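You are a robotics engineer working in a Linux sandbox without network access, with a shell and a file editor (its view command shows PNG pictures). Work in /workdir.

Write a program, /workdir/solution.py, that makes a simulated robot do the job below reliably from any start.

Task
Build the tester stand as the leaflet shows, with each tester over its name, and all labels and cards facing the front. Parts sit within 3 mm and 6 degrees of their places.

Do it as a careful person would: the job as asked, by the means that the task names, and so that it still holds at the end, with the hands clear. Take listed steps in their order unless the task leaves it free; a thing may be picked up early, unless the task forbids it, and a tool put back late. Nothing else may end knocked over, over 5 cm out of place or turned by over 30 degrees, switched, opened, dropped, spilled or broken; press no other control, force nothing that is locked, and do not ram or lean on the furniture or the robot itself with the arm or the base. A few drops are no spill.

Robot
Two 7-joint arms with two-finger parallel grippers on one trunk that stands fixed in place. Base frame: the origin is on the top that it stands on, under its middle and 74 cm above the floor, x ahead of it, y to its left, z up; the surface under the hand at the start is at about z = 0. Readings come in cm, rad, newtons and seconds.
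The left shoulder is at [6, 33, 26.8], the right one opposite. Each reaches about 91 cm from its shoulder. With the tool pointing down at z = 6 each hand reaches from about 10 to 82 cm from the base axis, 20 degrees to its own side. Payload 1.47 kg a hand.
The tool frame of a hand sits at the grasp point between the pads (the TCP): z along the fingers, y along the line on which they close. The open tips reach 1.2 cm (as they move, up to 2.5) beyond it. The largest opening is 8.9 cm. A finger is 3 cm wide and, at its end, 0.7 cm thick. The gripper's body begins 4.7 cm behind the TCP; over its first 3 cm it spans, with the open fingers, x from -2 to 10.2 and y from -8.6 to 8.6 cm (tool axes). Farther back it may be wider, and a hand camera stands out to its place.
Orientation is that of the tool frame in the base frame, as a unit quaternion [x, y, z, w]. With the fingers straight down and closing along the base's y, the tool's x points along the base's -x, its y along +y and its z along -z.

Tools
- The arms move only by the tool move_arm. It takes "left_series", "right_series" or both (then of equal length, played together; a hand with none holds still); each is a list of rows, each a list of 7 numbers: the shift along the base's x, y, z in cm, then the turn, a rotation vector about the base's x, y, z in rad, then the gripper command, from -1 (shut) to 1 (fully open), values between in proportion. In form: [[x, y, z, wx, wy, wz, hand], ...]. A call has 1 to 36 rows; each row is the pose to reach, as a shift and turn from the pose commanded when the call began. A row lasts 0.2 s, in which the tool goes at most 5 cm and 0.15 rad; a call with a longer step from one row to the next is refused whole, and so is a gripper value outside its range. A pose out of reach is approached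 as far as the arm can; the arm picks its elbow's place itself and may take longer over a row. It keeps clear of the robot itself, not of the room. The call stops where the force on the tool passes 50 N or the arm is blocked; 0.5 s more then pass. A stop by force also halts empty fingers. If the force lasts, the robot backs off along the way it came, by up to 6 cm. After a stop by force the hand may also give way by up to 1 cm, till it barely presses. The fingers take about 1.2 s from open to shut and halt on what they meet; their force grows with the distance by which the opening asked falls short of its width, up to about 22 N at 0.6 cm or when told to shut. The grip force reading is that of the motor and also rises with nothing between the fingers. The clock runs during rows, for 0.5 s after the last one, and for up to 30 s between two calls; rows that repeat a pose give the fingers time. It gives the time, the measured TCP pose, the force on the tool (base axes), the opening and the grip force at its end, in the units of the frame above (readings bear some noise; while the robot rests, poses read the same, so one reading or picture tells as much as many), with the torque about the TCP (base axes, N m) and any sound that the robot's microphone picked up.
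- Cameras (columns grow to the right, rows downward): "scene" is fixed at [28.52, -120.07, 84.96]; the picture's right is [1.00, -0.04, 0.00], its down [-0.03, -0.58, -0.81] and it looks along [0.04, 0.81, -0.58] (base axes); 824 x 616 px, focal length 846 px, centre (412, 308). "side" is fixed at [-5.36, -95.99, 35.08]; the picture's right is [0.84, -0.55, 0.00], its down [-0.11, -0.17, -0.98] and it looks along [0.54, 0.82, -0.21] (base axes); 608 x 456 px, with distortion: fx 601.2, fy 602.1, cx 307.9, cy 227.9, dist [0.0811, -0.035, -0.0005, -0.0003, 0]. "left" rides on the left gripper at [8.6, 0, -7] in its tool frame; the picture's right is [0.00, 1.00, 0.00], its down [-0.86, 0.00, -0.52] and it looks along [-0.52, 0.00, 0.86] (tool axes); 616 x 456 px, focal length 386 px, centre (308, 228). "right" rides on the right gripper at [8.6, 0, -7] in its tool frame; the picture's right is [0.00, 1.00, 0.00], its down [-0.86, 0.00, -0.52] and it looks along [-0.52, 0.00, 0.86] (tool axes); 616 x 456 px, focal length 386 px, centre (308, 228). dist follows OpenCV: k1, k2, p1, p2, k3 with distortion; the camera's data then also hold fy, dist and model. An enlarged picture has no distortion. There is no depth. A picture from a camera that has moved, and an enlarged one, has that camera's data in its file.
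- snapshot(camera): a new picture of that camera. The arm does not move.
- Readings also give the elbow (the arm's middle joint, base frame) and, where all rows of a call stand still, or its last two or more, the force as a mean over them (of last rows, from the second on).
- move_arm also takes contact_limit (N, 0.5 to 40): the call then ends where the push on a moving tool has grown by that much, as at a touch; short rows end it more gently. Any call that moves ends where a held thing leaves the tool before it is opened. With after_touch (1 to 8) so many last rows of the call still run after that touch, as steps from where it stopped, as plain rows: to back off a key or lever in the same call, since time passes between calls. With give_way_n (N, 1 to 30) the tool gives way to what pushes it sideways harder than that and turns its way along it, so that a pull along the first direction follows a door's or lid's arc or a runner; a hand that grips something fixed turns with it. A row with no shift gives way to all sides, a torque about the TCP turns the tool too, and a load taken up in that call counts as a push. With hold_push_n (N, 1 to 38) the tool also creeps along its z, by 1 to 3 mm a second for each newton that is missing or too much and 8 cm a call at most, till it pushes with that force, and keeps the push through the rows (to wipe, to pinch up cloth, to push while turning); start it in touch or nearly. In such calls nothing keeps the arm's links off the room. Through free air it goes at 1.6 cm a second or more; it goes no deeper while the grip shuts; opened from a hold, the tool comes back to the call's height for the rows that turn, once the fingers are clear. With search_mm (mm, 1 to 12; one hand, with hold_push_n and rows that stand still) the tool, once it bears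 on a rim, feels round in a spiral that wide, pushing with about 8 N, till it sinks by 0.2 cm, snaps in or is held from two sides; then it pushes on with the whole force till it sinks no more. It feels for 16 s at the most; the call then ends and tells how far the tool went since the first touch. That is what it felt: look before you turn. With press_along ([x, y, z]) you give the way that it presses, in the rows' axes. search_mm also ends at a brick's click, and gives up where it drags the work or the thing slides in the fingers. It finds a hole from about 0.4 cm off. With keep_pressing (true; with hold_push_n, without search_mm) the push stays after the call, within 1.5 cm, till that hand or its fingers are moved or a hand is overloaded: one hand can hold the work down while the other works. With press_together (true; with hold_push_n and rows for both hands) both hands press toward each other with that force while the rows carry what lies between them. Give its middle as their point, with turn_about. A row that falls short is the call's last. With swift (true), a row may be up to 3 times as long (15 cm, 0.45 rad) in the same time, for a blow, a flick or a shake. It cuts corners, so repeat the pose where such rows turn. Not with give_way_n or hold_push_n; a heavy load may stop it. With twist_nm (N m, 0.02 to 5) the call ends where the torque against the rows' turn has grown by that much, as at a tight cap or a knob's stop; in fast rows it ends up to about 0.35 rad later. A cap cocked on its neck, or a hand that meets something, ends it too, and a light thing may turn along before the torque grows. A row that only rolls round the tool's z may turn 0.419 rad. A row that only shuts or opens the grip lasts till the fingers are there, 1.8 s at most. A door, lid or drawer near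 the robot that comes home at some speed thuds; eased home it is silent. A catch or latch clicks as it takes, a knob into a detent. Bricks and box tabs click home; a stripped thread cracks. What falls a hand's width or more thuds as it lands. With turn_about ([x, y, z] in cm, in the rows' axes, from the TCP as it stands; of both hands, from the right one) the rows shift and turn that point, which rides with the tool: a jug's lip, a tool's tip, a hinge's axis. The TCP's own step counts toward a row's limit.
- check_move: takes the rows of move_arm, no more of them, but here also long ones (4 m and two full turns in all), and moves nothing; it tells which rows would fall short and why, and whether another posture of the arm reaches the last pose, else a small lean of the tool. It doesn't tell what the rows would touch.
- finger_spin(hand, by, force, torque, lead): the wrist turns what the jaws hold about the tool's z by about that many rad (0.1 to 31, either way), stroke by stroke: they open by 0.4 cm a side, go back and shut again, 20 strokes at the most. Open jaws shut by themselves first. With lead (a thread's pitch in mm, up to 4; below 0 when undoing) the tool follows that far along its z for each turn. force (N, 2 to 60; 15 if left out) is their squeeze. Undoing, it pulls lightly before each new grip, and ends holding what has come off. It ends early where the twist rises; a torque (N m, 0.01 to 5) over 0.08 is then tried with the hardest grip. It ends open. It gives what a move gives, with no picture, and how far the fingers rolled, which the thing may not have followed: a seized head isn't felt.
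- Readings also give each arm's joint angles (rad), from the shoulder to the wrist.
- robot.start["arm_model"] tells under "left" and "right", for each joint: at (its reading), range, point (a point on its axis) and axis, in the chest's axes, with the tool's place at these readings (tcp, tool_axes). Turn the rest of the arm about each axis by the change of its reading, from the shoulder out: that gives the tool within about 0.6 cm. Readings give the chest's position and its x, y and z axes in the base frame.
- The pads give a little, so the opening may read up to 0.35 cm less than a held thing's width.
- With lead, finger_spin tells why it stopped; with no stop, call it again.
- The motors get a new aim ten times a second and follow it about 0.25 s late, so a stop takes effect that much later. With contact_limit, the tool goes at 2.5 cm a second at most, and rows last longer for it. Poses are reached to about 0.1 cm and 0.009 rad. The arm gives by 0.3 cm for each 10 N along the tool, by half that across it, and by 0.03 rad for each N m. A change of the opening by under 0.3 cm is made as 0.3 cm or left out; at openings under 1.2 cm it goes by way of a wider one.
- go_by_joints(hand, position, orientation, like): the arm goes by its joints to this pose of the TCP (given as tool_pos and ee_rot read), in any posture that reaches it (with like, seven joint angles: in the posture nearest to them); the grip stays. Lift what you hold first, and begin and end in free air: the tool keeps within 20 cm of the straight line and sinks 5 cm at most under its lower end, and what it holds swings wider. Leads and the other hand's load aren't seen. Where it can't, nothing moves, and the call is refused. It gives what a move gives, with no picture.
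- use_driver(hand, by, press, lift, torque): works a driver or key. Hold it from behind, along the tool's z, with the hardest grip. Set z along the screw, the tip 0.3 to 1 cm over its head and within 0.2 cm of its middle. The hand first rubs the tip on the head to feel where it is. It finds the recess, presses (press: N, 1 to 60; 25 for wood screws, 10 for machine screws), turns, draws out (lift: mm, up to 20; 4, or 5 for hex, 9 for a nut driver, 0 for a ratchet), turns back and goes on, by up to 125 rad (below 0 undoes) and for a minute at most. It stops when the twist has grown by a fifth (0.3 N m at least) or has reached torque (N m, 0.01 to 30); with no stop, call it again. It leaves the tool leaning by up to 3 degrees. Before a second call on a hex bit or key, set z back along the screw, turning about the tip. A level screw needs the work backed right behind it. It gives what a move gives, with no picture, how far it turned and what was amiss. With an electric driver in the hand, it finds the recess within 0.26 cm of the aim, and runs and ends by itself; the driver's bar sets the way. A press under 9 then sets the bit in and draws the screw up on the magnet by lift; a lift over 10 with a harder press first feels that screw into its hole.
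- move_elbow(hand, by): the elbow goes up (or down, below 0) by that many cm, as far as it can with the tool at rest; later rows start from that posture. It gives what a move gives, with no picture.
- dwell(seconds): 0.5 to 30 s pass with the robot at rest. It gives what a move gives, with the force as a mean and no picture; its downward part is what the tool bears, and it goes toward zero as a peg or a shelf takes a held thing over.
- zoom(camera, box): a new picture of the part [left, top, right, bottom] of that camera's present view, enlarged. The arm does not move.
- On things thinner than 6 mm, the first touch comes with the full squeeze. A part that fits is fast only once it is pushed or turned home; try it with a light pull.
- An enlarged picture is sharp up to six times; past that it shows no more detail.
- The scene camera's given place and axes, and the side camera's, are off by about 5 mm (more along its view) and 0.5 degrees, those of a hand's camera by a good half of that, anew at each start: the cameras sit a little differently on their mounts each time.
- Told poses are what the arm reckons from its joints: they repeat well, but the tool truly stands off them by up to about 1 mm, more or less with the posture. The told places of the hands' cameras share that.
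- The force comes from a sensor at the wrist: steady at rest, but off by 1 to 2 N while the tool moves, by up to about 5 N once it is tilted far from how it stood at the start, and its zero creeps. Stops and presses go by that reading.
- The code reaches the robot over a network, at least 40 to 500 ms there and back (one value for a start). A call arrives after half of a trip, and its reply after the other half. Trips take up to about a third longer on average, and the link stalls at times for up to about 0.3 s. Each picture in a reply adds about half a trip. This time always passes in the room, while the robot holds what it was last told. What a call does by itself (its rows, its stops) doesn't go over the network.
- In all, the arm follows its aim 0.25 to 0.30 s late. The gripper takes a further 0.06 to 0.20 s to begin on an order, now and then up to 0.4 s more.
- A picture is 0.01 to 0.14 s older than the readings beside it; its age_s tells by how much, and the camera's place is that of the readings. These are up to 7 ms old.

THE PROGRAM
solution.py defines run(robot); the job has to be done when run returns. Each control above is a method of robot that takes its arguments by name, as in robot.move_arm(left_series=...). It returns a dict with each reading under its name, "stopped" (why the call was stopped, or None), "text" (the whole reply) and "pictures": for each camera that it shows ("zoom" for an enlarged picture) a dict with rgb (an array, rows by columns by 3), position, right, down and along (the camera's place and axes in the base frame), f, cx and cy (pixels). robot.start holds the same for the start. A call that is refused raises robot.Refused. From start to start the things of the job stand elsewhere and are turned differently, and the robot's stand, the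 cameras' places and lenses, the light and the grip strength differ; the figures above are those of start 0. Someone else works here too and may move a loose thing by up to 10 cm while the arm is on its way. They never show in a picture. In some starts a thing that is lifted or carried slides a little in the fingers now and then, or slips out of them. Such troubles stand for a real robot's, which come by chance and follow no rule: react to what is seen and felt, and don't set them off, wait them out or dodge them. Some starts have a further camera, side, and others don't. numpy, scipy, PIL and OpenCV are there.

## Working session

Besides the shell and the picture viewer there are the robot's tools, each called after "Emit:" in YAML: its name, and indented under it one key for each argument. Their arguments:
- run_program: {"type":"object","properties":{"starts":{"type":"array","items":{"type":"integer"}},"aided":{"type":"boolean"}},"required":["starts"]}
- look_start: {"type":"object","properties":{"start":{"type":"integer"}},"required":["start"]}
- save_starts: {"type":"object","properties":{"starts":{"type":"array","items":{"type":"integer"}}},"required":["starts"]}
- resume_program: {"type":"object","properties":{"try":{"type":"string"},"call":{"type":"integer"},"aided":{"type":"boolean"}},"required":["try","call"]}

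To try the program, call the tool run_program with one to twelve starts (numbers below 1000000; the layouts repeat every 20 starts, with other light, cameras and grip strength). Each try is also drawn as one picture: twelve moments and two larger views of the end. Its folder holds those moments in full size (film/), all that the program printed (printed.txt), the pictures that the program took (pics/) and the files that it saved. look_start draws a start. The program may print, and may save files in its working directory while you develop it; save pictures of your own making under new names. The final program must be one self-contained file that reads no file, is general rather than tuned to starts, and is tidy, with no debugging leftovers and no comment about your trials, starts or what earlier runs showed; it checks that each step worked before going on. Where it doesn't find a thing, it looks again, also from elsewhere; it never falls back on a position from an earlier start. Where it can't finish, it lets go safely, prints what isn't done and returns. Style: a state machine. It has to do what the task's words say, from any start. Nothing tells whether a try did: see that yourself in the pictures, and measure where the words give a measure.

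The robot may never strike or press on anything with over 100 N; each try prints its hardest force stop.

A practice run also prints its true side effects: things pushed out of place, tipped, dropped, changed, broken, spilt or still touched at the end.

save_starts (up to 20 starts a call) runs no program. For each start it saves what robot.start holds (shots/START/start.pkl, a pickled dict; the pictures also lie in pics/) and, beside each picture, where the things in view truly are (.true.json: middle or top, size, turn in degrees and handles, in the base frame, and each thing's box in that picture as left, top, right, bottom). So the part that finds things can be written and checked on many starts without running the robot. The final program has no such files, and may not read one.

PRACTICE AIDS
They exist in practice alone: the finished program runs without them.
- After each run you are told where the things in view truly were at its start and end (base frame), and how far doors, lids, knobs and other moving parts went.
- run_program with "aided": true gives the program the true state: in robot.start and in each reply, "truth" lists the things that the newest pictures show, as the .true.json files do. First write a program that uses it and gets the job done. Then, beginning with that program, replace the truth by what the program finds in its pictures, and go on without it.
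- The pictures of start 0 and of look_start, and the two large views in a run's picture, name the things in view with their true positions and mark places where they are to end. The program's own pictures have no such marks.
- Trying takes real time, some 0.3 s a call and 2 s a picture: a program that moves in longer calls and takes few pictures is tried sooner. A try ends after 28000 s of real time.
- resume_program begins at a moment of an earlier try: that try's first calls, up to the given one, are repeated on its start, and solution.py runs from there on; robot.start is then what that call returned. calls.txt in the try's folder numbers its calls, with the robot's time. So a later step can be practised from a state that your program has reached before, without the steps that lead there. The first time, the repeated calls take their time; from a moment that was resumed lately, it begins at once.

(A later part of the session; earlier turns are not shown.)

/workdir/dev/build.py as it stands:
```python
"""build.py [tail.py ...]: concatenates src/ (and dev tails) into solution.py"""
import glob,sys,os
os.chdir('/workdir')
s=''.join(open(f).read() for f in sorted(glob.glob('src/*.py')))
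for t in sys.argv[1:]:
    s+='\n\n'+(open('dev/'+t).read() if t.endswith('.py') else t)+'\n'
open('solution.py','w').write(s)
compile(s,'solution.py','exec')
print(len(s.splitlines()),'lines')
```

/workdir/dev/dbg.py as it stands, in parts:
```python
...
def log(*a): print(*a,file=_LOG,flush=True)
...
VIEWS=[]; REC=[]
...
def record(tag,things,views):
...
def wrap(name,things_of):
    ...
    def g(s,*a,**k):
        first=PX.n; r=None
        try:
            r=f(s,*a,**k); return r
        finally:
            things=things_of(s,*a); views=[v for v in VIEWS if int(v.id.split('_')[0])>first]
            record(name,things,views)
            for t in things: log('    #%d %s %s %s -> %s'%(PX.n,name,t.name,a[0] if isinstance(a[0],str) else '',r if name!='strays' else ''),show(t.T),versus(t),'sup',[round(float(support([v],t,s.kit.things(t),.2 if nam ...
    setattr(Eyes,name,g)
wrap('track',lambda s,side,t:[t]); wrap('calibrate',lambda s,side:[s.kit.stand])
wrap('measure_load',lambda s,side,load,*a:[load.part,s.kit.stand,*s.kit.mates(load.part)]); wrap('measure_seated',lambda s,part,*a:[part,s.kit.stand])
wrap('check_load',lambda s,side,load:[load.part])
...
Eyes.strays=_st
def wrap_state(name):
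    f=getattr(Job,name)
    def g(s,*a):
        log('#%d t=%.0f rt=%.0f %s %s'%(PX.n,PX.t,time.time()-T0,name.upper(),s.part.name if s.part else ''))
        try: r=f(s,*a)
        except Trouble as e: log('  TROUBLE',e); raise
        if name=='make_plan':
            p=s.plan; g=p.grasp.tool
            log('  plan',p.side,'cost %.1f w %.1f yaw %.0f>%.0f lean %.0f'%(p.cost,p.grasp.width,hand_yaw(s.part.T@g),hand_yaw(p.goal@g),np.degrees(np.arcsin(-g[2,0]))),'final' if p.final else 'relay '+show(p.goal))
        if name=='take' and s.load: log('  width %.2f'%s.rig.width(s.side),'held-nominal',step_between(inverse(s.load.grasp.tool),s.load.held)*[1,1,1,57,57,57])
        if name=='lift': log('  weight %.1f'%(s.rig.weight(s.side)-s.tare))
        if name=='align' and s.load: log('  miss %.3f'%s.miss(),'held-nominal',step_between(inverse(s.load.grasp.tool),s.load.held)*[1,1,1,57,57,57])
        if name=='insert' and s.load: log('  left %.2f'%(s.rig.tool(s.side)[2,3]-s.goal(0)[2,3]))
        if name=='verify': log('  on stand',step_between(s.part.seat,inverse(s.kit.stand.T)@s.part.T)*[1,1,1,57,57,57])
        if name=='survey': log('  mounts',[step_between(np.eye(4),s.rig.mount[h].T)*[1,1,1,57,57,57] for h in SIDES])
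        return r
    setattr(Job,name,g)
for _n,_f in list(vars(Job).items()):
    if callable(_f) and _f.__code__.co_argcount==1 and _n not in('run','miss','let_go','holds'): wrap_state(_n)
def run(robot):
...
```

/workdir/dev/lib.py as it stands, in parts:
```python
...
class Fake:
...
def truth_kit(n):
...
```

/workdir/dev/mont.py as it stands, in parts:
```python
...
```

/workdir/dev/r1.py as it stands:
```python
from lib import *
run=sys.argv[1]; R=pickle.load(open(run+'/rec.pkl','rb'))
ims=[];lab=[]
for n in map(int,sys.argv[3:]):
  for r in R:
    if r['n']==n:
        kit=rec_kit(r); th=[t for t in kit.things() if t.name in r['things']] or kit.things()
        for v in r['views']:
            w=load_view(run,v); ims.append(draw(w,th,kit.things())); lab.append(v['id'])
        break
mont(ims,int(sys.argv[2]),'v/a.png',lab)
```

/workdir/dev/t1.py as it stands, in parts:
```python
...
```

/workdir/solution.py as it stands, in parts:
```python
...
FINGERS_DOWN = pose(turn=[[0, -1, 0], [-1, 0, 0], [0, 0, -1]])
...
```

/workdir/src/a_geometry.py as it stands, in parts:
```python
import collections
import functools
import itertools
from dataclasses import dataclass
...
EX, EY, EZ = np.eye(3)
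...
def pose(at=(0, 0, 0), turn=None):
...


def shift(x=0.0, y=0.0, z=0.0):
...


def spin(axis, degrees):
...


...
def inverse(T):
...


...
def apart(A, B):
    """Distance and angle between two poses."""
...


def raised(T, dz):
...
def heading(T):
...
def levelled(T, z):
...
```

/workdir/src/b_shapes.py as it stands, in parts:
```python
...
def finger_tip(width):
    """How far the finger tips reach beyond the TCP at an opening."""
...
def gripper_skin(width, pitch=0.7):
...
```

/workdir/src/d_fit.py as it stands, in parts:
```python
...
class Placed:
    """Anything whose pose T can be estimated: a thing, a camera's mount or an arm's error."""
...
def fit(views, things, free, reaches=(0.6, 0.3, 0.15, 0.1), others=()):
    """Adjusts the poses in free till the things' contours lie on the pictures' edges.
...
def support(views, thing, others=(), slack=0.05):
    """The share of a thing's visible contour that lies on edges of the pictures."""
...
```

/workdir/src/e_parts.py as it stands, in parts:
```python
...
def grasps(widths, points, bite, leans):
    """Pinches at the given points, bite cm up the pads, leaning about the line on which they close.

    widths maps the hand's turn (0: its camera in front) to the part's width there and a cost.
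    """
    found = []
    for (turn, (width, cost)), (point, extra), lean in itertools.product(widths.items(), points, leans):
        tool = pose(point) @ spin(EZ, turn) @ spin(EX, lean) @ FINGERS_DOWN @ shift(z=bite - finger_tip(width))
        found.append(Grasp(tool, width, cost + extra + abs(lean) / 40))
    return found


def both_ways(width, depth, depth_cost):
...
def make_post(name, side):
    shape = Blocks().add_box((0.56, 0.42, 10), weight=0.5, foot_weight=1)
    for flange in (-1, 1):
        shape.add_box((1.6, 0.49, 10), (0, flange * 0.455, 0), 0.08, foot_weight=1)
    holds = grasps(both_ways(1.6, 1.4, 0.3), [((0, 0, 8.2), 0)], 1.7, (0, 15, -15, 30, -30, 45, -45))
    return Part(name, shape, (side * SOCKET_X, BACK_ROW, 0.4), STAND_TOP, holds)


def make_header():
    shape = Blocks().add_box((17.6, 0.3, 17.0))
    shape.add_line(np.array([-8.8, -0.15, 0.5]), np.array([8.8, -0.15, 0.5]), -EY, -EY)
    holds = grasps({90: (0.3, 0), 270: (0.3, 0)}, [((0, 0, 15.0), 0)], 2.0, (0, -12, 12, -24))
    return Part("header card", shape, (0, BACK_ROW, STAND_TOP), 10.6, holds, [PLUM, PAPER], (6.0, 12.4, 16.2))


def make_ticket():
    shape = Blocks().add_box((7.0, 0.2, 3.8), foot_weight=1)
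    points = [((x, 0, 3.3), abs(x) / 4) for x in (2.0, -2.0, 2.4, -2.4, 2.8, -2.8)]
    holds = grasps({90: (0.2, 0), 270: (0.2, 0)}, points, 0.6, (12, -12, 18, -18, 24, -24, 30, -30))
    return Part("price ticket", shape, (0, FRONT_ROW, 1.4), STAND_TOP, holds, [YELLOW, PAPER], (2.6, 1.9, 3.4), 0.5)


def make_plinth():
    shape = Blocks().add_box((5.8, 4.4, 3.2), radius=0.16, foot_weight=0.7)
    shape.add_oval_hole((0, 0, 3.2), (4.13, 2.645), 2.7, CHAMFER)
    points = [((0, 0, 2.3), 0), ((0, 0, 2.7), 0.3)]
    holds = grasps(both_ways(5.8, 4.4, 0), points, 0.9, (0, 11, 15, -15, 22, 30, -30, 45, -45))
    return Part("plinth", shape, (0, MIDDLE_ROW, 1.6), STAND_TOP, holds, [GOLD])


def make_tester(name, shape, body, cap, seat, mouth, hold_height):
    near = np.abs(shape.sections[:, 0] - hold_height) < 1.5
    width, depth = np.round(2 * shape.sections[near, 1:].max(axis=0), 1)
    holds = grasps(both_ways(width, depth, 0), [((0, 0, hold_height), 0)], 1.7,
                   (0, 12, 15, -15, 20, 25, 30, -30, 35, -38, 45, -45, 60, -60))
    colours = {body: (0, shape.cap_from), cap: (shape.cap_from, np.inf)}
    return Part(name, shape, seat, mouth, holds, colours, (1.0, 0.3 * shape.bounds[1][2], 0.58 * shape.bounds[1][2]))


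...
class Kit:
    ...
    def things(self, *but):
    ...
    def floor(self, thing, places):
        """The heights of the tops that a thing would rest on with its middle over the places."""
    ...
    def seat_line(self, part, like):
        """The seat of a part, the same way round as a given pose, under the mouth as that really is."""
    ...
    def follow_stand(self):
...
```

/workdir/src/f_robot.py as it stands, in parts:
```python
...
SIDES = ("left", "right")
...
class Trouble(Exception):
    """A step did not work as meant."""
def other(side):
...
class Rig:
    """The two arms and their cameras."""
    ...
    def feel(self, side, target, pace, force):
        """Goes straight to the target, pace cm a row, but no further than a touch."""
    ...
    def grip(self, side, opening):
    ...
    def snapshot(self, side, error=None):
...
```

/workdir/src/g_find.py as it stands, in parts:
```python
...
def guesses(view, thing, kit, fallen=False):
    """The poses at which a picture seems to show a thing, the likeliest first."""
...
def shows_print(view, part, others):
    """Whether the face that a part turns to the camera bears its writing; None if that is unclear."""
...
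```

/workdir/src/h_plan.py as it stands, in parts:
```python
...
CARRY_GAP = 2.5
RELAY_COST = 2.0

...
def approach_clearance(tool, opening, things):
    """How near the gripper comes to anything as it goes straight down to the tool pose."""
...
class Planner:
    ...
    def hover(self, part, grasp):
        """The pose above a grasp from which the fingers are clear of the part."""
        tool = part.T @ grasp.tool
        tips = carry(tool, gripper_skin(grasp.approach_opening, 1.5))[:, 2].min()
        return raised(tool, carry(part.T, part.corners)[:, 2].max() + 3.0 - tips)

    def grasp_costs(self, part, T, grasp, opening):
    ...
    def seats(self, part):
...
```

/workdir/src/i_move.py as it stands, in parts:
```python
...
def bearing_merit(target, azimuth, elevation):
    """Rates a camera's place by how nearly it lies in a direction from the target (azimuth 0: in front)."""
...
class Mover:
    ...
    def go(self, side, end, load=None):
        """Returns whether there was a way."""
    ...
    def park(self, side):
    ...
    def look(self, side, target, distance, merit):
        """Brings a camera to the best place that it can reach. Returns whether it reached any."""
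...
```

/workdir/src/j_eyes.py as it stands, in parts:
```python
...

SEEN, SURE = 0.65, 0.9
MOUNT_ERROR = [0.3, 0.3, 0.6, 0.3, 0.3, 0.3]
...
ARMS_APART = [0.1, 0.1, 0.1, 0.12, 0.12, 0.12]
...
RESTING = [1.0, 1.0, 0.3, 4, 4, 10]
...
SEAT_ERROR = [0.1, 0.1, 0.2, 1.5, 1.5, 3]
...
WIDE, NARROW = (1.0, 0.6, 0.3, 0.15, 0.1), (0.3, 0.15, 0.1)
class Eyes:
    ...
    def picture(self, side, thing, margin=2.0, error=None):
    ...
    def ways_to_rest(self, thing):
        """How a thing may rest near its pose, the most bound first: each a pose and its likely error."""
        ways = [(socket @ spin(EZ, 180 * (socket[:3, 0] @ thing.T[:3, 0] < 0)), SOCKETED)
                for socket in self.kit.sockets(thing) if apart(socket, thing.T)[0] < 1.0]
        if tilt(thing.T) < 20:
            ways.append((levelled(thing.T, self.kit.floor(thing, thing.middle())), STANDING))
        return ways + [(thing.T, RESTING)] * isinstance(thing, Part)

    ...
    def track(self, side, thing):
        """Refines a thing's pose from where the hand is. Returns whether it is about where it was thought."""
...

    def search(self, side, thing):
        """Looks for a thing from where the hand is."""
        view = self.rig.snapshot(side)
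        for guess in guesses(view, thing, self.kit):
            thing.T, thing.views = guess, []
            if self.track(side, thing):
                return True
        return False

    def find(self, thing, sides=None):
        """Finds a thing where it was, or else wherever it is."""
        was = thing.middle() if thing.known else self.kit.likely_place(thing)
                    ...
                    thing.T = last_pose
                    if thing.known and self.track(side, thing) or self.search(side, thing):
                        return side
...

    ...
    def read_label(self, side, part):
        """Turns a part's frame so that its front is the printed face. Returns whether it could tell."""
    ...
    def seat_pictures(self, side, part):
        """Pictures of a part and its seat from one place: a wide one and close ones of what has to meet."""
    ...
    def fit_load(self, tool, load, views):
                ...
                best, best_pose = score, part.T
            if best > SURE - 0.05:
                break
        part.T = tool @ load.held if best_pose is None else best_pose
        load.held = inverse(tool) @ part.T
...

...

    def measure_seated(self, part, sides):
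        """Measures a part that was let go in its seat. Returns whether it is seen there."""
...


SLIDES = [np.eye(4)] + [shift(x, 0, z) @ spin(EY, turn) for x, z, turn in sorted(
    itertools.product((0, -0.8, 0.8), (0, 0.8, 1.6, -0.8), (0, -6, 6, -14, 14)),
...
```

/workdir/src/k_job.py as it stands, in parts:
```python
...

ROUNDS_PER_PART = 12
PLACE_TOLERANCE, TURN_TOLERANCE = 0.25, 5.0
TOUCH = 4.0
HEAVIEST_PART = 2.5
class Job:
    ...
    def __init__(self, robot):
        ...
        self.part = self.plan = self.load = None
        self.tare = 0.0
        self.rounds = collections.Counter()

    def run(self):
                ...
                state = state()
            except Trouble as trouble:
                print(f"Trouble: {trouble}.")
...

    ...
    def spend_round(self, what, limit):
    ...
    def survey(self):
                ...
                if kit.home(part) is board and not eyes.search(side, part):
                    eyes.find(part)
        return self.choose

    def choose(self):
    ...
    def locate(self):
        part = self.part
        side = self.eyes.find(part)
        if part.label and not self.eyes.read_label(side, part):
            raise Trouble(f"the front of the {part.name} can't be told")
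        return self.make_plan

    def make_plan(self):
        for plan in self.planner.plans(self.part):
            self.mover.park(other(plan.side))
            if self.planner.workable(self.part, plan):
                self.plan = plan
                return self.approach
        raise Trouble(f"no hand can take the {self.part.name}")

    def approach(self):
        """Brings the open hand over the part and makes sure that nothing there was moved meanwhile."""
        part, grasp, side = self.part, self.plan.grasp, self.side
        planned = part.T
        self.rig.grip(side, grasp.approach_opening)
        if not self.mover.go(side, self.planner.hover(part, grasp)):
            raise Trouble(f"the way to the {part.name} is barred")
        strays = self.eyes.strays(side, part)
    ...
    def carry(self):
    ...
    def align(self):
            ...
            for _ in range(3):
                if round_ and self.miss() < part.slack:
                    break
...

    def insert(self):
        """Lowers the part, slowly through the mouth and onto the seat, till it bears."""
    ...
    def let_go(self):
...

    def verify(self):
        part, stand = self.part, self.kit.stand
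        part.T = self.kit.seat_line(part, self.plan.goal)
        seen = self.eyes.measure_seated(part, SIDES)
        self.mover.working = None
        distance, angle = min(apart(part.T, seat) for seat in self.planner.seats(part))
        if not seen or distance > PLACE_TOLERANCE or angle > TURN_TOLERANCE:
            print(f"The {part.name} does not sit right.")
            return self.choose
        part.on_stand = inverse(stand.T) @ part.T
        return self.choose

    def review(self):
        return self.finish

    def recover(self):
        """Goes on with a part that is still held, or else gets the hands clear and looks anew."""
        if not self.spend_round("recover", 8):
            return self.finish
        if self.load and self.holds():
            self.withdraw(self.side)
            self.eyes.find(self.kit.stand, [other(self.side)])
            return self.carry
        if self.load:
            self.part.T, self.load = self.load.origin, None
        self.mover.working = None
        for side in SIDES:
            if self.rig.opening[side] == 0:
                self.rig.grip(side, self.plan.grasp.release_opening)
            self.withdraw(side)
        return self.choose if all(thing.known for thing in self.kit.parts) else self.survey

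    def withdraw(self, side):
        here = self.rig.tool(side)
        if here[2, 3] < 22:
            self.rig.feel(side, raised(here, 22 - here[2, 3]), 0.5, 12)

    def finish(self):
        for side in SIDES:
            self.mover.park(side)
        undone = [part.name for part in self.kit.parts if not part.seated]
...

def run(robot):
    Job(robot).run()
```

```bash
cd /workdir && cat > dev/t5.py <<'EOF'
from lib import *
rig=Rig(Fake(0)); kit=truth_kit(6); pl=Planner(rig,kit)
for part in kit.parts:
    if part.name=='plinth': break
    part.known=True; part.on_stand=part.seat; kit.follow_stand()
T=kit.stand.T@part.seat
for y,z in itertools.product((-.8,0,.8),(2.3,2.7,3.0)):
    o=[]
    for lean in (0,2,4,6,8,10,12,15):
        g=grasps({0:(5.8,0)},[((0,y,z),0)],.9,[lean])[0]; tool=T@g.tool
        o.append('%d:%.2f/%.2f'%(lean,approach_clearance(tool,g.release_opening,[kit.header]),approach_clearance(tool,g.release_opening,[kit.trunk])))
    print(y,z,' '.join(o))
EOF
python3 dev/t5.py
```

```text
-0.8 2.3 0:0.13/1.62 2:-0.10/1.20 4:0.24/0.79 6:0.58/0.41 8:0.93/0.04 10:1.28/-0.34 12:1.64/-0.73 15:2.19/-0.87
-0.8 2.7 0:0.13/2.00 2:-0.10/1.59 4:0.24/1.19 6:0.58/0.81 8:0.93/0.44 10:1.28/0.06 12:1.64/-0.33 15:2.19/-0.93
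-0.8 3.0 0:0.13/2.28 2:-0.10/1.88 4:0.24/1.49 6:0.58/1.11 8:0.93/0.74 10:1.28/0.36 12:1.64/-0.03 15:2.19/-0.63
0 2.3 0:-0.08/2.07 2:-0.10/1.64 4:0.00/1.22 6:-0.15/0.81 8:0.13/0.47 10:0.48/0.18 12:0.84/-0.23 15:1.39/-0.74
0 2.7 0:-0.08/2.38 2:-0.10/1.94 4:0.00/1.50 6:-0.15/1.07 8:0.13/0.64 10:0.48/0.27 12:0.84/0.07 15:1.39/-0.46
0 3.0 0:-0.08/2.62 2:-0.10/2.19 4:0.00/1.75 6:-0.15/1.31 8:0.13/0.88 10:0.48/0.44 12:0.84/0.07 15:1.39/-0.20
0.8 2.3 0:-0.07/2.69 2:0.03/2.28 4:-0.13/1.87 6:-0.12/1.42 8:-0.15/0.98 10:-0.10/0.59 12:0.04/0.30 15:0.59/-0.28
0.8 2.7 0:-0.07/2.93 2:0.03/2.50 4:-0.13/2.09 6:-0.12/1.70 8:-0.15/1.26 10:-0.10/0.81 12:0.04/0.39 15:0.59/-0.04
0.8 3.0 0:-0.07/3.00 2:0.03/2.70 4:-0.13/2.27 6:-0.12/1.86 8:-0.15/1.47 10:-0.10/1.04 12:0.04/0.58 15:0.59/0.05
```

```bash
cd /workdir && cat > dev/ed.py <<'EOF'
def sub(path,a,b,cnt=1):
    path=path if '/' in path else __import__('glob').glob('/workdir/src/%s_*.py'%path)[0]
    s=open(path).read(); assert a in s,(path,a); open(path,'w').write(s.replace(a,b) if cnt==0 else s.replace(a,b,cnt))
EOF
python3 - <<'EOF'
import sys; sys.path.insert(0,'dev')
from ed import sub
sub('e','''    """Pinches at the given points, bite cm up the pads, leaning about the line on which they close.

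    widths maps the hand's turn (0: its camera in front) to the part's width there and a cost.
    """
    found = []
    for (turn, (width, cost)), (point, extra), lean in itertools.product(widths.items(), points, leans):
        tool = pose(point) @ spin(EZ, turn) @ spin(EX, lean) @ FINGERS_DOWN @ shift(z=bite - finger_tip(width))
''','''    """Pinches at the given points, bite cm up the pads, leaning about the line on which they close.

    widths maps the hand's turn (0: its camera in front) to the part's width there and a cost.
    A point is an offset from the part's axis toward the camera, a height and a cost.
    """
    found = []
    for (turn, (width, cost)), (offset, height, extra), lean in itertools.product(widths.items(), points, leans):
        tool = spin(EZ, turn) @ shift(0, -offset, height) @ spin(EX, lean) @ FINGERS_DOWN @ shift(z=bite - finger_tip(width))
''')
sub('e','[((0, 0, 8.2), 0)]','[(0, 8.2, 0)]'); sub('e','[((0, 0, 15.0), 0)]','[(0, 15.0, 0)]')
sub('e','[((x, 0, 3.3), abs(x) / 4) for x in','[(x, 3.3, abs(x) / 4) for x in')
sub('e','''    points = [((0, 0, 2.3), 0), ((0, 0, 2.7), 0.3)]
    holds = grasps(both_ways(5.8, 4.4, 0), points, 0.9, (0, 11, 15, -15, 22, 30, -30, 45, -45))
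''','''    holds = grasps(both_ways(5.8, 4.4, 0), [(0, 2.3, 0), (0, 2.7, 0.3)], 0.9, (0, 11, 15, -15, 22, 30, -30, 45, -45))
    holds += grasps(both_ways(5.8, 4.4, 0), [(0.8, 2.7, 0.5)], 0.9, (7,))
''')
sub('e','[((0, 0, hold_height), 0)]','[(0, hold_height, 0)]')
sub('h','''        """The pose above a grasp from which the fingers are clear of the part."""
        tool = part.T @ grasp.tool
        tips = carry(tool, gripper_skin(grasp.approach_opening, 1.5))[:, 2].min()
        return raised(tool, carry(part.T, part.corners)[:, 2].max() + 3.0 - tips)
''','''        """The pose above a grasp at which the fingers are clear of the part and of any tester beside it."""
        tool = part.T @ grasp.tool
        tips = carry(tool, gripper_skin(grasp.approach_opening, 1.5))[:, 2].min()
        return raised(tool, max(carry(part.T, part.corners)[:, 2].max() + 2.5, OVER_TESTERS) - tips)
''')
sub('h','RELAY_COST = 2.0','OVER_TESTERS = 12.5\nRELAY_COST = 2.0')

# eyes
sub('j','''        return ways + [(thing.T, RESTING)] * isinstance(thing, Part)''','''        return ways + [(thing.T, (RESTING, pose(thing.middle())))] * isinstance(thing, Part)''')
sub('j','''        view = self.rig.snapshot(side)
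        for guess in guesses(view, thing, self.kit):
            thing.T, thing.views = guess, []
            if self.track(side, thing):
                return True
        return False
''','''        view = self.rig.snapshot(side)
        for fallen in (False, True)[:1 + may_lie]:
            for thing.T in itertools.islice(guesses(view, thing, self.kit, fallen), 3):
                thing.views = []
                if self.track(side, thing):
                    return True
        return False
''')
sub('j','def search(self, side, thing):','def search(self, side, thing, may_lie=False):')
sub('j','or self.search(side, thing):','or self.search(side, thing, isinstance(thing, Part)):')
sub('j','''            if best > SURE - 0.05:
                break
        part.T = tool''','''            if best > FAIR:
                break
        part.T = tool''')
sub('j','SEEN, SURE = 0.65, 0.9','SEEN, FAIR, SURE = 0.65, 0.82, 0.9')
s=open('src/j_eyes.py').read()
i=s.index('    def measure_seated'); j=s.index('SLIDES = ')
s=s[:i]+'''    def measure_seated(self, parts, views):
        """Measures parts that stand in their seats. Returns those that the pictures show there."""
        kit, stand = self.kit, self.kit.stand
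        free = {view.error: (ARMS_APART, view.told) for view in views}
        fit(views, [stand], free, NARROW, kit.things(stand))
        fit(views, [stand, *parts], {**dict.fromkeys(parts, SEAT_ERROR), **free}, WIDE[1:], kit.things())
        return [part for part in parts if support(views, part, kit.things(part)) > SEEN]

    def front_pictures(self, parts):
        """Pictures of the stand and of parts on it, from the front left and the front right."""
        stand, views = self.kit.stand, []
        middle = carry(stand.T, EZ * 7)
        for side, azimuth in zip(SIDES, (-28, 28)):
            if self.mover.look(side, middle, 44, bearing_merit(middle, heading(stand.T) + 90 + azimuth, 42)):
                error = Placed()
                views += [self.picture(side, thing, 2.5, error) for thing in (stand, *parts)]
        return views


'''+s[j:]
open('src/j_eyes.py','w').write(s)

K='k'
sub(K,'ROUNDS_PER_PART = 12','ROUNDS_PER_PART = 10')
sub(K,'TOUCH = 4.0','SLACK = 0.05\nTOUCH = 4.0')
sub(K,'part.slack','SLACK',0)
sub(K,'            except Trouble as trouble:','            except (Trouble, self.rig.robot.Refused) as trouble:')
sub(K,'''        side = self.eyes.find(part)
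        if part.label and not self.eyes.read_label(side, part):
            raise Trouble(f"the front of the {part.name} can't be told")
        return self.make_plan
''','''        side = self.eyes.find(part)
        if part.label and not self.eyes.read_label(side, part):
            raise Trouble(f"the front of the {part.name} can't be told")
        if self.in_place(part) and self.seat([part], self.eyes.front_pictures([part])):
            return self.choose
        return self.make_plan

    def in_place(self, part):
        distance, angle = min(apart(part.T, seat) for seat in self.planner.seats(part))
        return distance < PLACE_TOLERANCE and angle < TURN_TOLERANCE

    def seat(self, parts, views):
        """Notes which of the parts the pictures show in place. Returns whether all are."""
        seen = self.eyes.measure_seated(parts, views)
        for part in parts:
            part.on_stand = inverse(self.kit.stand.T) @ part.T if part in seen and self.in_place(part) else None
            if not part.seated:
                print(f"The {part.name} is not seen in its place.")
        return all(part.seated for part in parts)
''')
s=open('src/k_job.py').read()
i=s.index('    def verify'); j=s.index('def run(robot)')
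s=s[:i]+'''    def verify(self):
        part = self.part
        part.T = self.kit.seat_line(part, self.plan.goal)
        self.seat([part], [view for side in SIDES for view in self.eyes.seat_pictures(side, part)])
        self.mover.working = None
        return self.choose

    def review(self):
        """Looks the finished stand over from the front; what is amiss is taken up again."""
        kit = self.kit
        self.eyes.find(kit.stand)
        views = self.eyes.front_pictures(kit.parts)
        self.seat(kit.parts, views)
        for part, view in zip(itertools.cycle([kit.stand, *kit.parts]), views):
            if part in kit.parts and part.label and shows_print(view, part, kit.things(part)) is False:
                print(f"The {part.name} does not face the front.")
                part.on_stand = None
        done = all(part.seated for part in kit.parts)
        return self.finish if done or not self.spend_round("review", 2) else self.choose

    def recover(self):
        """Goes on with a part that is still held, or else gets the hands clear and looks anew."""
        if not self.spend_round("recover", 12):
            return self.finish
        if self.load and self.holds():
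            self.withdraw(self.side)
            self.eyes.find(self.kit.stand, [other(self.side)])
            return self.carry
        if self.load:
            self.part.T, self.load = levelled(self.part.T, self.kit.floor(self.part, self.part.middle())), None
        self.mover.working = None
        for side in SIDES:
            if self.rig.opening[side] == 0:
                self.rig.grip(side, self.plan.grasp.release_opening)
            self.withdraw(side)
        return self.choose if self.surveyed else self.survey

    def withdraw(self, side):
        here = self.rig.tool(side)
        if here[2, 3] < 22:
            self.rig.feel(side, raised(here, 22 - here[2, 3]), 0.5, 12)

    def put_back(self):
        """Returns a held part to where it was taken from or, failing that, lowers it where it is."""
        with contextlib.suppress(Trouble):
            self.mover.go(self.side, raised(self.load.origin, 4.5) @ inverse(self.load.held), self.load)
        here = self.rig.tool(self.side)
        self.rig.feel(self.side, raised(here, -(here @ self.load.held)[2, 3]), 0.3, TOUCH)
        self.let_go()

    def finish(self):
        self.mover.working = None
        with contextlib.suppress(Trouble, self.rig.robot.Refused):
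            if self.load:
                self.put_back()
            for side in SIDES:
                self.mover.park(side)
        undone = [part.name for part in self.kit.parts if not part.seated]
        print("Not done: " + ", ".join(undone) + "." if undone else "The tester stand is built.")


'''+s[j:]
open('src/k_job.py','w').write(s)
sub(K,'        self.tare = 0.0\n','        self.surveyed, self.tare = False, 0.0\n')
sub(K,'''                    eyes.find(part)
        return self.choose''','''                    eyes.find(part)
        self.surveyed = True
        return self.choose''')
sub('a','import collections\n','import collections\nimport contextlib\n')
D='dev/dbg.py'
sub(D,"wrap('measure_seated',lambda s,part,*a:[part,s.kit.stand])","wrap('measure_seated',lambda s,parts,*a:[*parts,s.kit.stand])")
sub(D,"views=[v for v in VIEWS if int(v.id.split('_')[0])>first]","views=a[1] if name=='measure_seated' else [v for v in VIEWS if int(v.id.split('_')[0])>first]")
sub(D,"r if name!='strays' else '')","r if name!='measure_seated' else t in (r or []))")
sub(D,"'sup',[round(float(support([v],t,s.kit.things(t),.2 if name=='strays' else .05)),2) for v in views])","'sup',[round(float(support([v],t,s.kit.things(t))),2) for v in views] if len(views)<10 else round(support(views,t,s.kit.things(t)),2))")
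sub(D,"('run','miss','let_go','holds')","('run','miss','let_go','holds','put_back')")
sub(D,"def wrap_state(name):","""_ink=ink
def ink(view,part,others):
    r=_ink(view,part,others); record('label',[part],[view]); log('    #%d ink'%PX.n,part.name,r and round(float(r),3)); return r
def wrap_state(name):""")
sub(D,"except Trouble as e:","except Exception as e:")
EOF
python3 dev/t1.py 0 6 && python3 dev/build.py dbg.py
```

```text
0 4s right p L0.1 -3>2/-0 | left po L0.6 -3>2/-0 | header  L0.2 -93>-88/-0 | plinth R1.0 -89>2/15 | night l R1.1 0>2/15 | foot ta L1.1 0>2/45 | hand lo L3.1 0>2/25 | price t R2.8 87>92/12
6 11s right p R0.0 0>-7/-0 | left po R2.1 -180>-7/-0 | header  L0.4 90>83/-0 | plinth L4.3 148>45/-15 relay(17,-18) | plinth L1.9 -45>-7/7 | night l L0.9 0>-7/15 | foot ta L1.7 0>-7/30 | hand lo L3.9 -180>135/20 relay(17,-18) | hand lo R1.2 -45>-7/45 | price t R2.9 90>83/12
1973 lines
```

Emit:
run_program:
  starts: [0,3]
  aided: true

```text
start 0: the program ran to its end; ended at 732 s after 462 calls; force stops 0; side effects: none; picture: runs/012_start0/film.png
truly, at the start (base frame, cm): tester stand middle [27.4, -1.3, 1.2], turned -88.0 degrees; plinth middle [25.0, -17.7, 2.2], turned -179.0 degrees; night lotion tester middle [36.3, -28.3, 5.9], turned -90.0 degrees; hand lotion tester middle [26.7, -28.3, 5.4], turned -90.0 degrees; foot talc tester middle [36.3, -19.0, 4.8], turned -90.0 degrees; grooved post middle [31.0, 35.4, 5.8], turned -93.0 degrees; grooved post middle [30.3, 22.4, 5.8], turned -93.0 degrees; header card middle [37.3, 28.5, 9.3], turned -93.0 degrees; price ticket middle [25.4, 29.2, 2.7], turned -93.0 degrees; tester board middle [31.5, -23.5, 0.3], turned -90.0 degrees; tester stand leaflet middle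 [60.8, -35.9, 13.3], turned -92.0 degrees; baby t-shirt middle [54.1, 3.0, 3.8], its own corners (two of the hem, then the upper outer ends) [[49.3, -0.6, 0.6], [52.6, 0.8, 0.6], [62.3, -2.1, 1.1], [50.5, 12.2, 0.5]], the middle of its top edge [62.2, 7.5, 1.1], 24% lying open; card board middle [31.2, 28.9, 1.9], turned -93.0 degrees; linen basket middle [53.5, 4.0, 3.5], turned -90.0 degrees
truly, at the end (base frame, cm): tester stand middle [27.4, -1.3, 1.2], turned -88.0 degrees; plinth middle [25.0, -17.7, 2.2], turned -179.0 degrees; night lotion tester middle [36.3, -28.3, 5.9], turned -90.0 degrees; hand lotion tester middle [26.7, -28.3, 5.4], turned -90.0 degrees; foot talc tester middle [36.3, -19.0, 4.8], turned -90.0 degrees; grooved post middle [31.3, 7.9, 5.4], turned -88.0 degrees; grooved post middle [32.0, -10.3, 5.4], turned -87.0 degrees; header card middle [31.6, -1.2, 10.9], turned -88.0 degrees; price ticket middle [25.4, 29.2, 2.7], turned -93.0 degrees; pump head middle [31.0, -72.0, 18.9], turned -90.0 degrees; screw collar middle [31.0, -70.0, 13.5], turned -90.0 degrees; lotion pump middle [31.0, -70.0, 12.0], turned -90.0 degrees; bulk lotion bottle middle [31.0, -70.0, 6.9], turned -90.0 degrees; tester stand leaflet middle [60.8, -35.9, 13.3], turned -92.0 degrees; card board middle [31.2, 28.9, 1.9], turned -93.0 degrees
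The header card is not seen in its place.
Trouble: the plinth is not between the fingers.
Trouble: the plinth is not between the fingers.
Trouble: the plinth is not between the fingers.
Trouble: the plinth is not between the fingers.
Trouble: the plinth is not between the fingers.
Trouble: the plinth is not between the fingers.
Trouble: the plinth is not between the fingers.
Trouble: the plinth is not between the fingers.
Trouble: the plinth is not between the fingers.
Trouble: the plinth is not between the fingers.
Not done: plinth, night lotion, foot talc, hand lotion, price ticket.

start 3: the program ran to its end; ended at 743 s after 425 calls; force stops 0; side effects: none; picture: runs/012_start3/film.png
truly, at the start (base frame, cm): tester stand middle [25.7, 0.7, 1.2], turned -93.0 degrees; plinth middle [22.9, -18.3, 2.2], turned -95.0 degrees; night lotion tester middle [31.7, -26.7, 5.9], turned -90.0 degrees; hand lotion tester middle [22.1, -26.8, 5.4], turned -90.0 degrees; foot talc tester middle [33.7, -15.7, 4.8], turned 146.0 degrees; grooved post middle [26.1, 35.0, 5.8], turned -96.0 degrees; grooved post middle [24.6, 22.1, 5.8], turned -96.0 degrees; header card middle [32.0, 27.8, 9.3], turned -96.0 degrees; price ticket middle [20.1, 29.1, 2.7], turned -96.0 degrees; tester stand leaflet middle [53.0, -38.6, 13.3], turned -99.0 degrees; baby t-shirt middle [49.1, 3.0, 3.8], its own corners (two of the hem, then the upper outer ends) [[44.3, -0.6, 0.6], [47.6, 0.8, 0.6], [57.3, -2.1, 1.1], [45.5, 12.2, 0.5]], the middle of its top edge [57.2, 7.5, 1.1], 24% lying open; tester board middle [26.9, -21.9, 0.3], turned -90.0 degrees; linen basket middle [48.5, 4.0, 3.5], turned -90.0 degrees; card board middle [25.8, 28.5, 1.9], turned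 -96.0 degrees
truly, at the end (base frame, cm): tester stand middle [25.7, 0.7, 1.2], turned -93.0 degrees; plinth middle [22.9, -18.3, 2.2], turned -95.0 degrees; night lotion tester middle [31.7, -26.7, 5.9], turned -90.0 degrees; hand lotion tester middle [22.1, -26.8, 5.4], turned -90.0 degrees; foot talc tester middle [33.7, -15.7, 4.8], turned 146.0 degrees; grooved post middle [30.4, 9.5, 5.4], turned -94.0 degrees; grooved post middle [29.3, -8.7, 5.4], turned -94.0 degrees; header card middle [29.9, 0.4, 10.9], turned -93.0 degrees; price ticket middle [20.1, 29.1, 2.7], turned -96.0 degrees; screw collar middle [26.0, -70.0, 13.5], turned -90.0 degrees; lotion pump middle [26.0, -70.0, 12.0], turned -90.0 degrees; tester stand leaflet middle [53.0, -38.6, 13.3], turned -99.0 degrees; bulk lotion bottle middle [26.0, -70.0, 6.9], turned -90.0 degrees; card board middle [25.8, 28.5, 1.9], turned -96.0 degrees
Trouble: the plinth is not between the fingers.
Trouble: the plinth is not between the fingers.
Trouble: the plinth is not between the fingers.
Trouble: the plinth is not between the fingers.
Trouble: the plinth is not between the fingers.
Trouble: the plinth is not between the fingers.
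Trouble: the plinth is not between the fingers.
Trouble: the plinth is not between the fingers.
Trouble: the plinth is not between the fingers.
Trouble: the plinth is not between the fingers.
Not done: plinth, night lotion, foot talc, hand lotion, price ticket.
```

```bash
cd /workdir; sed -n '/ALIGN header/,$p' runs/012_start0/log.txt | cut -c1-190 | head -52
```

```text
#200 t=301 rt=185 ALIGN header card
    #213 measure_load header card left -> True [31.62 -1.64 12.97] y-87.8 t1.4 err [-0.07  0.07  0.07] dyaw 0.2 ttilt 1 sup [0.82, 0.98, 0.92, 0.83, 0.99, 0.89, 0.98, 0.8, 1.0]
    #213 measure_load stand left -> True [27.29 -1.32  0.04] y-87.6 t0.1 err [-0.11 -0.02  0.04] dyaw 0.4 sup [0.97, 0.0, 1.0, 0.97, 0.5, 0.93, 0.96, 0.83, 1.0]
    #213 measure_load right post left -> True [ 31.93 -10.26   0.42] y-85.8 t0.5 err [-0.08  0.    0.02] dyaw 0.2 sup [0.73, 0.0, 0.99, 0.66, 0.0, 0.99, 0.0, 0.0, 0.0]
    #213 measure_load left post left -> True [31.14  8.05  0.4 ] y-87.6 t0.2 err [-0.15  0.07 -0.  ] dyaw -0.6 sup [0.82, 0.95, 0.0, 0.93, 0.98, 0.0, 0.0, 0.0, 0.0]
    #230 measure_load header card left -> True [31.64 -1.13 11.11] y-88.0 t0.5 err [-0.12  0.03  0.01] dyaw -0.0 ttilt 1 sup [0.8, 0.97, 0.92, 0.87, 0.98, 0.97, 0.97, 1.0, 1.0]
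    #230 measure_load stand left -> True [27.3  -1.31  0.01] y-87.6 t0.1 err [-0.1  -0.01  0.01] dyaw 0.4 sup [0.97, 1.0, 0.9, 0.98, 0.0, 1.0, 0.94, 0.81, 1.0]
    #230 measure_load right post left -> True [ 31.93 -10.25   0.4 ] y-85.9 t0.5 err [-0.08  0.01  0.  ] dyaw 0.1 sup [0.74, 0.0, 0.99, 0.74, 0.0, 0.97, 0.0, 0.0, 0.0]
    #230 measure_load left post left -> True [31.14  8.07  0.4 ] y-87.5 t0.1 err [-0.15  0.07 -0.  ] dyaw -0.5 sup [0.89, 0.99, 0.0, 0.81, 0.96, 0.0, 0.2, 0.2, 0.0]
    #246 measure_load header card left -> True [31.52 -1.09 11.07] y-87.5 t0.1 err [-0.07  0.09 -0.03] dyaw 0.5 sup [0.86, 0.95, 0.97, 0.8, 0.94, 0.9, 0.98, 1.0, 1.0]
    #246 measure_load stand left -> True [27.32 -1.3   0.05] y-87.5 t0.1 err [-0.08 -0.    0.05] dyaw 0.5 sup [0.98, 0.0, 1.0, 0.96, 1.0, 0.9, 0.95, 0.86, 1.0]
    #246 measure_load right post left -> True [ 31.97 -10.23   0.41] y-85.7 t0.3 err [-0.04  0.05  0.01] dyaw 0.3 sup [0.71, 0.0, 0.97, 0.71, 0.0, 0.99, 0.0, 0.0, 0.0]
    #246 measure_load left post left -> True [31.16  8.09  0.39] y-87.5 t0.2 err [-0.13  0.1  -0.01] dyaw -0.5 sup [0.84, 0.96, 0.0, 0.89, 0.99, 0.0, 0.0, 0.0, 0.0]
  miss 0.072 held-nominal [ 0.02 -0.06 -0.08  0.02  0.28 -0.07]
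#249 t=346 rt=219 INSERT header card
      #250 move_arm left [31.59, -1.0, 17.95] F [-0.2, -0.8, -0.2] w 0.3  
      #251 move_arm left [31.63, -1.03, 17.79] F [-0.3, -0.8, 0.6] w 0.3 stopped in row 5 (left hand): the force on the tool changed by as much as w 
  left -0.04
#251 t=356 rt=223 RELEASE header card
      #253 move_arm left [31.58, -1.05, 24.4] F [-0.1, -0.7, -0.1] w 1.29  
#253 t=361 rt=224 VERIFY header card
    #259 measure_seated header card  -> True [31.7  -1.11  1.6 ] y-87.6 t0.5 err [-0.05  0.05 -0.8 ] dyaw 0.4 sup [0.97, 1.0, 1.0, 0.61, 0.89, 0.96]
    #259 measure_seated stand  -> False [27.32 -1.3   0.05] y-87.5 t0.1 err [-0.08 -0.    0.05] dyaw 0.5 sup [0.96, 0.8, 0.97, 0.93, 0.9, 0.93]
  on stand [-0.    0.16 -0.85  0.34  0.19 -0.07]
#259 t=361 rt=227 CHOOSE header card
#259 t=361 rt=227 LOCATE header card
    #264 track header card right -> True [31.75 -1.18  2.31] y-87.8 t0.3 err [ 0.09 -0.   -0.09] dyaw 0.2 sup [1.0]
    #267 track header card right -> True [31.76 -1.18  2.31] y-87.8 t0.4 err [ 0.11 -0.   -0.09] dyaw 0.2 sup [0.93]
    #267 ink header card 0.163
#267 t=374 rt=232 MAKE_PLAN header card
  plan right cost 0.2 w 0.3 yaw -88>-88 lean -0 final
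#268 t=374 rt=232 APPROACH header card
    #272 strays [] {'stand': 1.0, 'tester ': 0.98, 'right p': 0.87, 'header ': 0.92, 'plinth': 1.0, 'night l': 0.98, 'foot ta': 0.96}
    #273 track header card right -> True [31.56 -1.19  2.37] y-87.8 t0.3 err [-0.09 -0.01 -0.03] dyaw 0.2 sup [0.99]
#273 t=381 rt=235 TAKE header card
      #275 move_arm right [31.63, -1.27, 17.81] F [0.2, 0.5, 0.3] w 2.07  
    #276 track header card right -> True [31.57 -1.19  2.41] y-87.8 t0.4 err [-0.08 -0.01  0.01] dyaw 0.2 sup [0.98]
  width 0.30 held-nominal [-0.02  0.06 -0.04 -0.12 -0.19  0.04]
#277 t=389 rt=237 LIFT header card
      #278 move_arm right [31.68, -1.29, 27.87] F [0.1, 0.5, -0.4] w 0.3  
    #279 check_load header card right -> True [31.54 -1.1  12.62] y-87.9 t0.8 err [0.   0.11 0.22] dyaw 0.1 ttilt 1 sup [0.98]
  weight 0.7
#279 t=394 rt=241 CARRY header card
#281 t=396 rt=241 ALIGN header card
    #297 measure_load header card right -> True [31.53 -1.26 12.88] y-87.3 t0.4 err [ 0.02  0.01 -0.02] dyaw -0.3 ttilt 1 sup [0.85, 0.9, 0.98, 0.82, 0.92, 0.98, 0.98, 0.98, 1.0]
    #297 measure_load stand right -> True [27.37 -1.3  -0.01] y-87.7 t0.1 err [-0.03  0.   -0.01] dyaw 0.3 sup [0.99, 1.0, 0.0, 0.97, 1.0, 0.0, 0.92, 0.89, 1.0]
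    #297 measure_load right post right -> True [ 31.99 -10.28   0.3 ] y-86.7 t0.3 err [-0.02 -0.01 -0.1 ] dyaw 0.3 sup [0.89, 0.0, 0.98, 0.79, 0.0, 0.99, 0.0, 0.0, 0.0]
    #297 measure_load left post right -> True [31.24  8.01  0.31] y-87.8 t0.3 err [-0.06  0.09 -0.09] dyaw 0.2 sup [0.77, 0.91, 0.0, 0.89, 0.98, 0.0, 0.0, 0.0, 0.0]
    #314 measure_load header card right -> True [31.66 -1.13 11.15] y-87.8 t0.2 err [-0.06 -0.05 -0.05] dyaw 0.2 sup [0.8, 0.94, 1.0, 0.86, 0.92, 0.98, 0.96, 0.99, 1.0]
    #314 measure_load stand right -> True [27.4  -1.29  0.01] y-87.7 t0.0 err [-0.    0.01  0.01] dyaw 0.3 sup [0.97, 1.0, 0.0, 0.99, 1.0, 0.0, 0.93, 0.83, 1.0]
    #314 measure_load right post right -> True [ 32.02 -10.3    0.31] y-86.5 t0.2 err [ 0.01 -0.01 -0.09] dyaw 0.5 sup [0.76, 0.0, 0.99, 0.85, 0.0, 0.99, 0.0, 0.0, 0.0]
    #314 measure_load left post right -> True [31.28  8.    0.39] y-87.9 t0.2 err [-0.04  0.1  -0.01] dyaw 0.1 sup [0.89, 0.97, 0.0, 0.85, 0.93, 0.0, 0.0, 0.0, 0.0]
```

```bash
cd /workdir && sed -n '/LOCATE plinth/,$p' runs/012_start0/log.txt | cut -c1-190 | head -14; N=$(grep -m1 "plinth right -> False" runs/012_start0/log.txt | grep -o "#[0-9]*" | tr -d '#'); python3 dev/r1.py runs/012_start0 3 $N 259
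```

```text
#327 t=451 rt=278 LOCATE plinth
    #332 track plinth right -> True [ 25.   -17.65   0.63] y0.6 t0.0 err [0.   0.05 0.03] dyaw 179.6 sup [0.99]
#332 t=461 rt=281 MAKE_PLAN plinth
  plan right cost 1.0 w 5.8 yaw -89>2 lean 15 final
#333 t=461 rt=282 APPROACH plinth
    #337 strays [] {'stand': 1.0, 'tester ': 1.0, 'right p': 1.0, 'plinth': 1.0, 'night l': 1.0, 'foot ta': 0.98, 'hand lo': 0.99}
    #338 track plinth right -> True [ 25.   -17.64   0.64] y0.6 t0.0 err [0.   0.06 0.04] dyaw 179.6 sup [0.99]
#338 t=468 rt=285 TAKE plinth
      #340 move_arm right [24.99, -17.32, 4.5] F [0.0, 0.5, 0.4] w 7.58  
    #341 track plinth right -> False [ 25.   -17.64   0.64] y0.6 t0.0 err [0.   0.06 0.04] dyaw 179.6 sup [0.99]
  TROUBLE the plinth is not between the fingers
#341 t=476 rt=288 RECOVER plinth
      #342 move_arm right [24.97, -17.3, 21.98] F [0.0, 0.4, 0.0] w 7.58  
#342 t=484 rt=290 CHOOSE plinth
```

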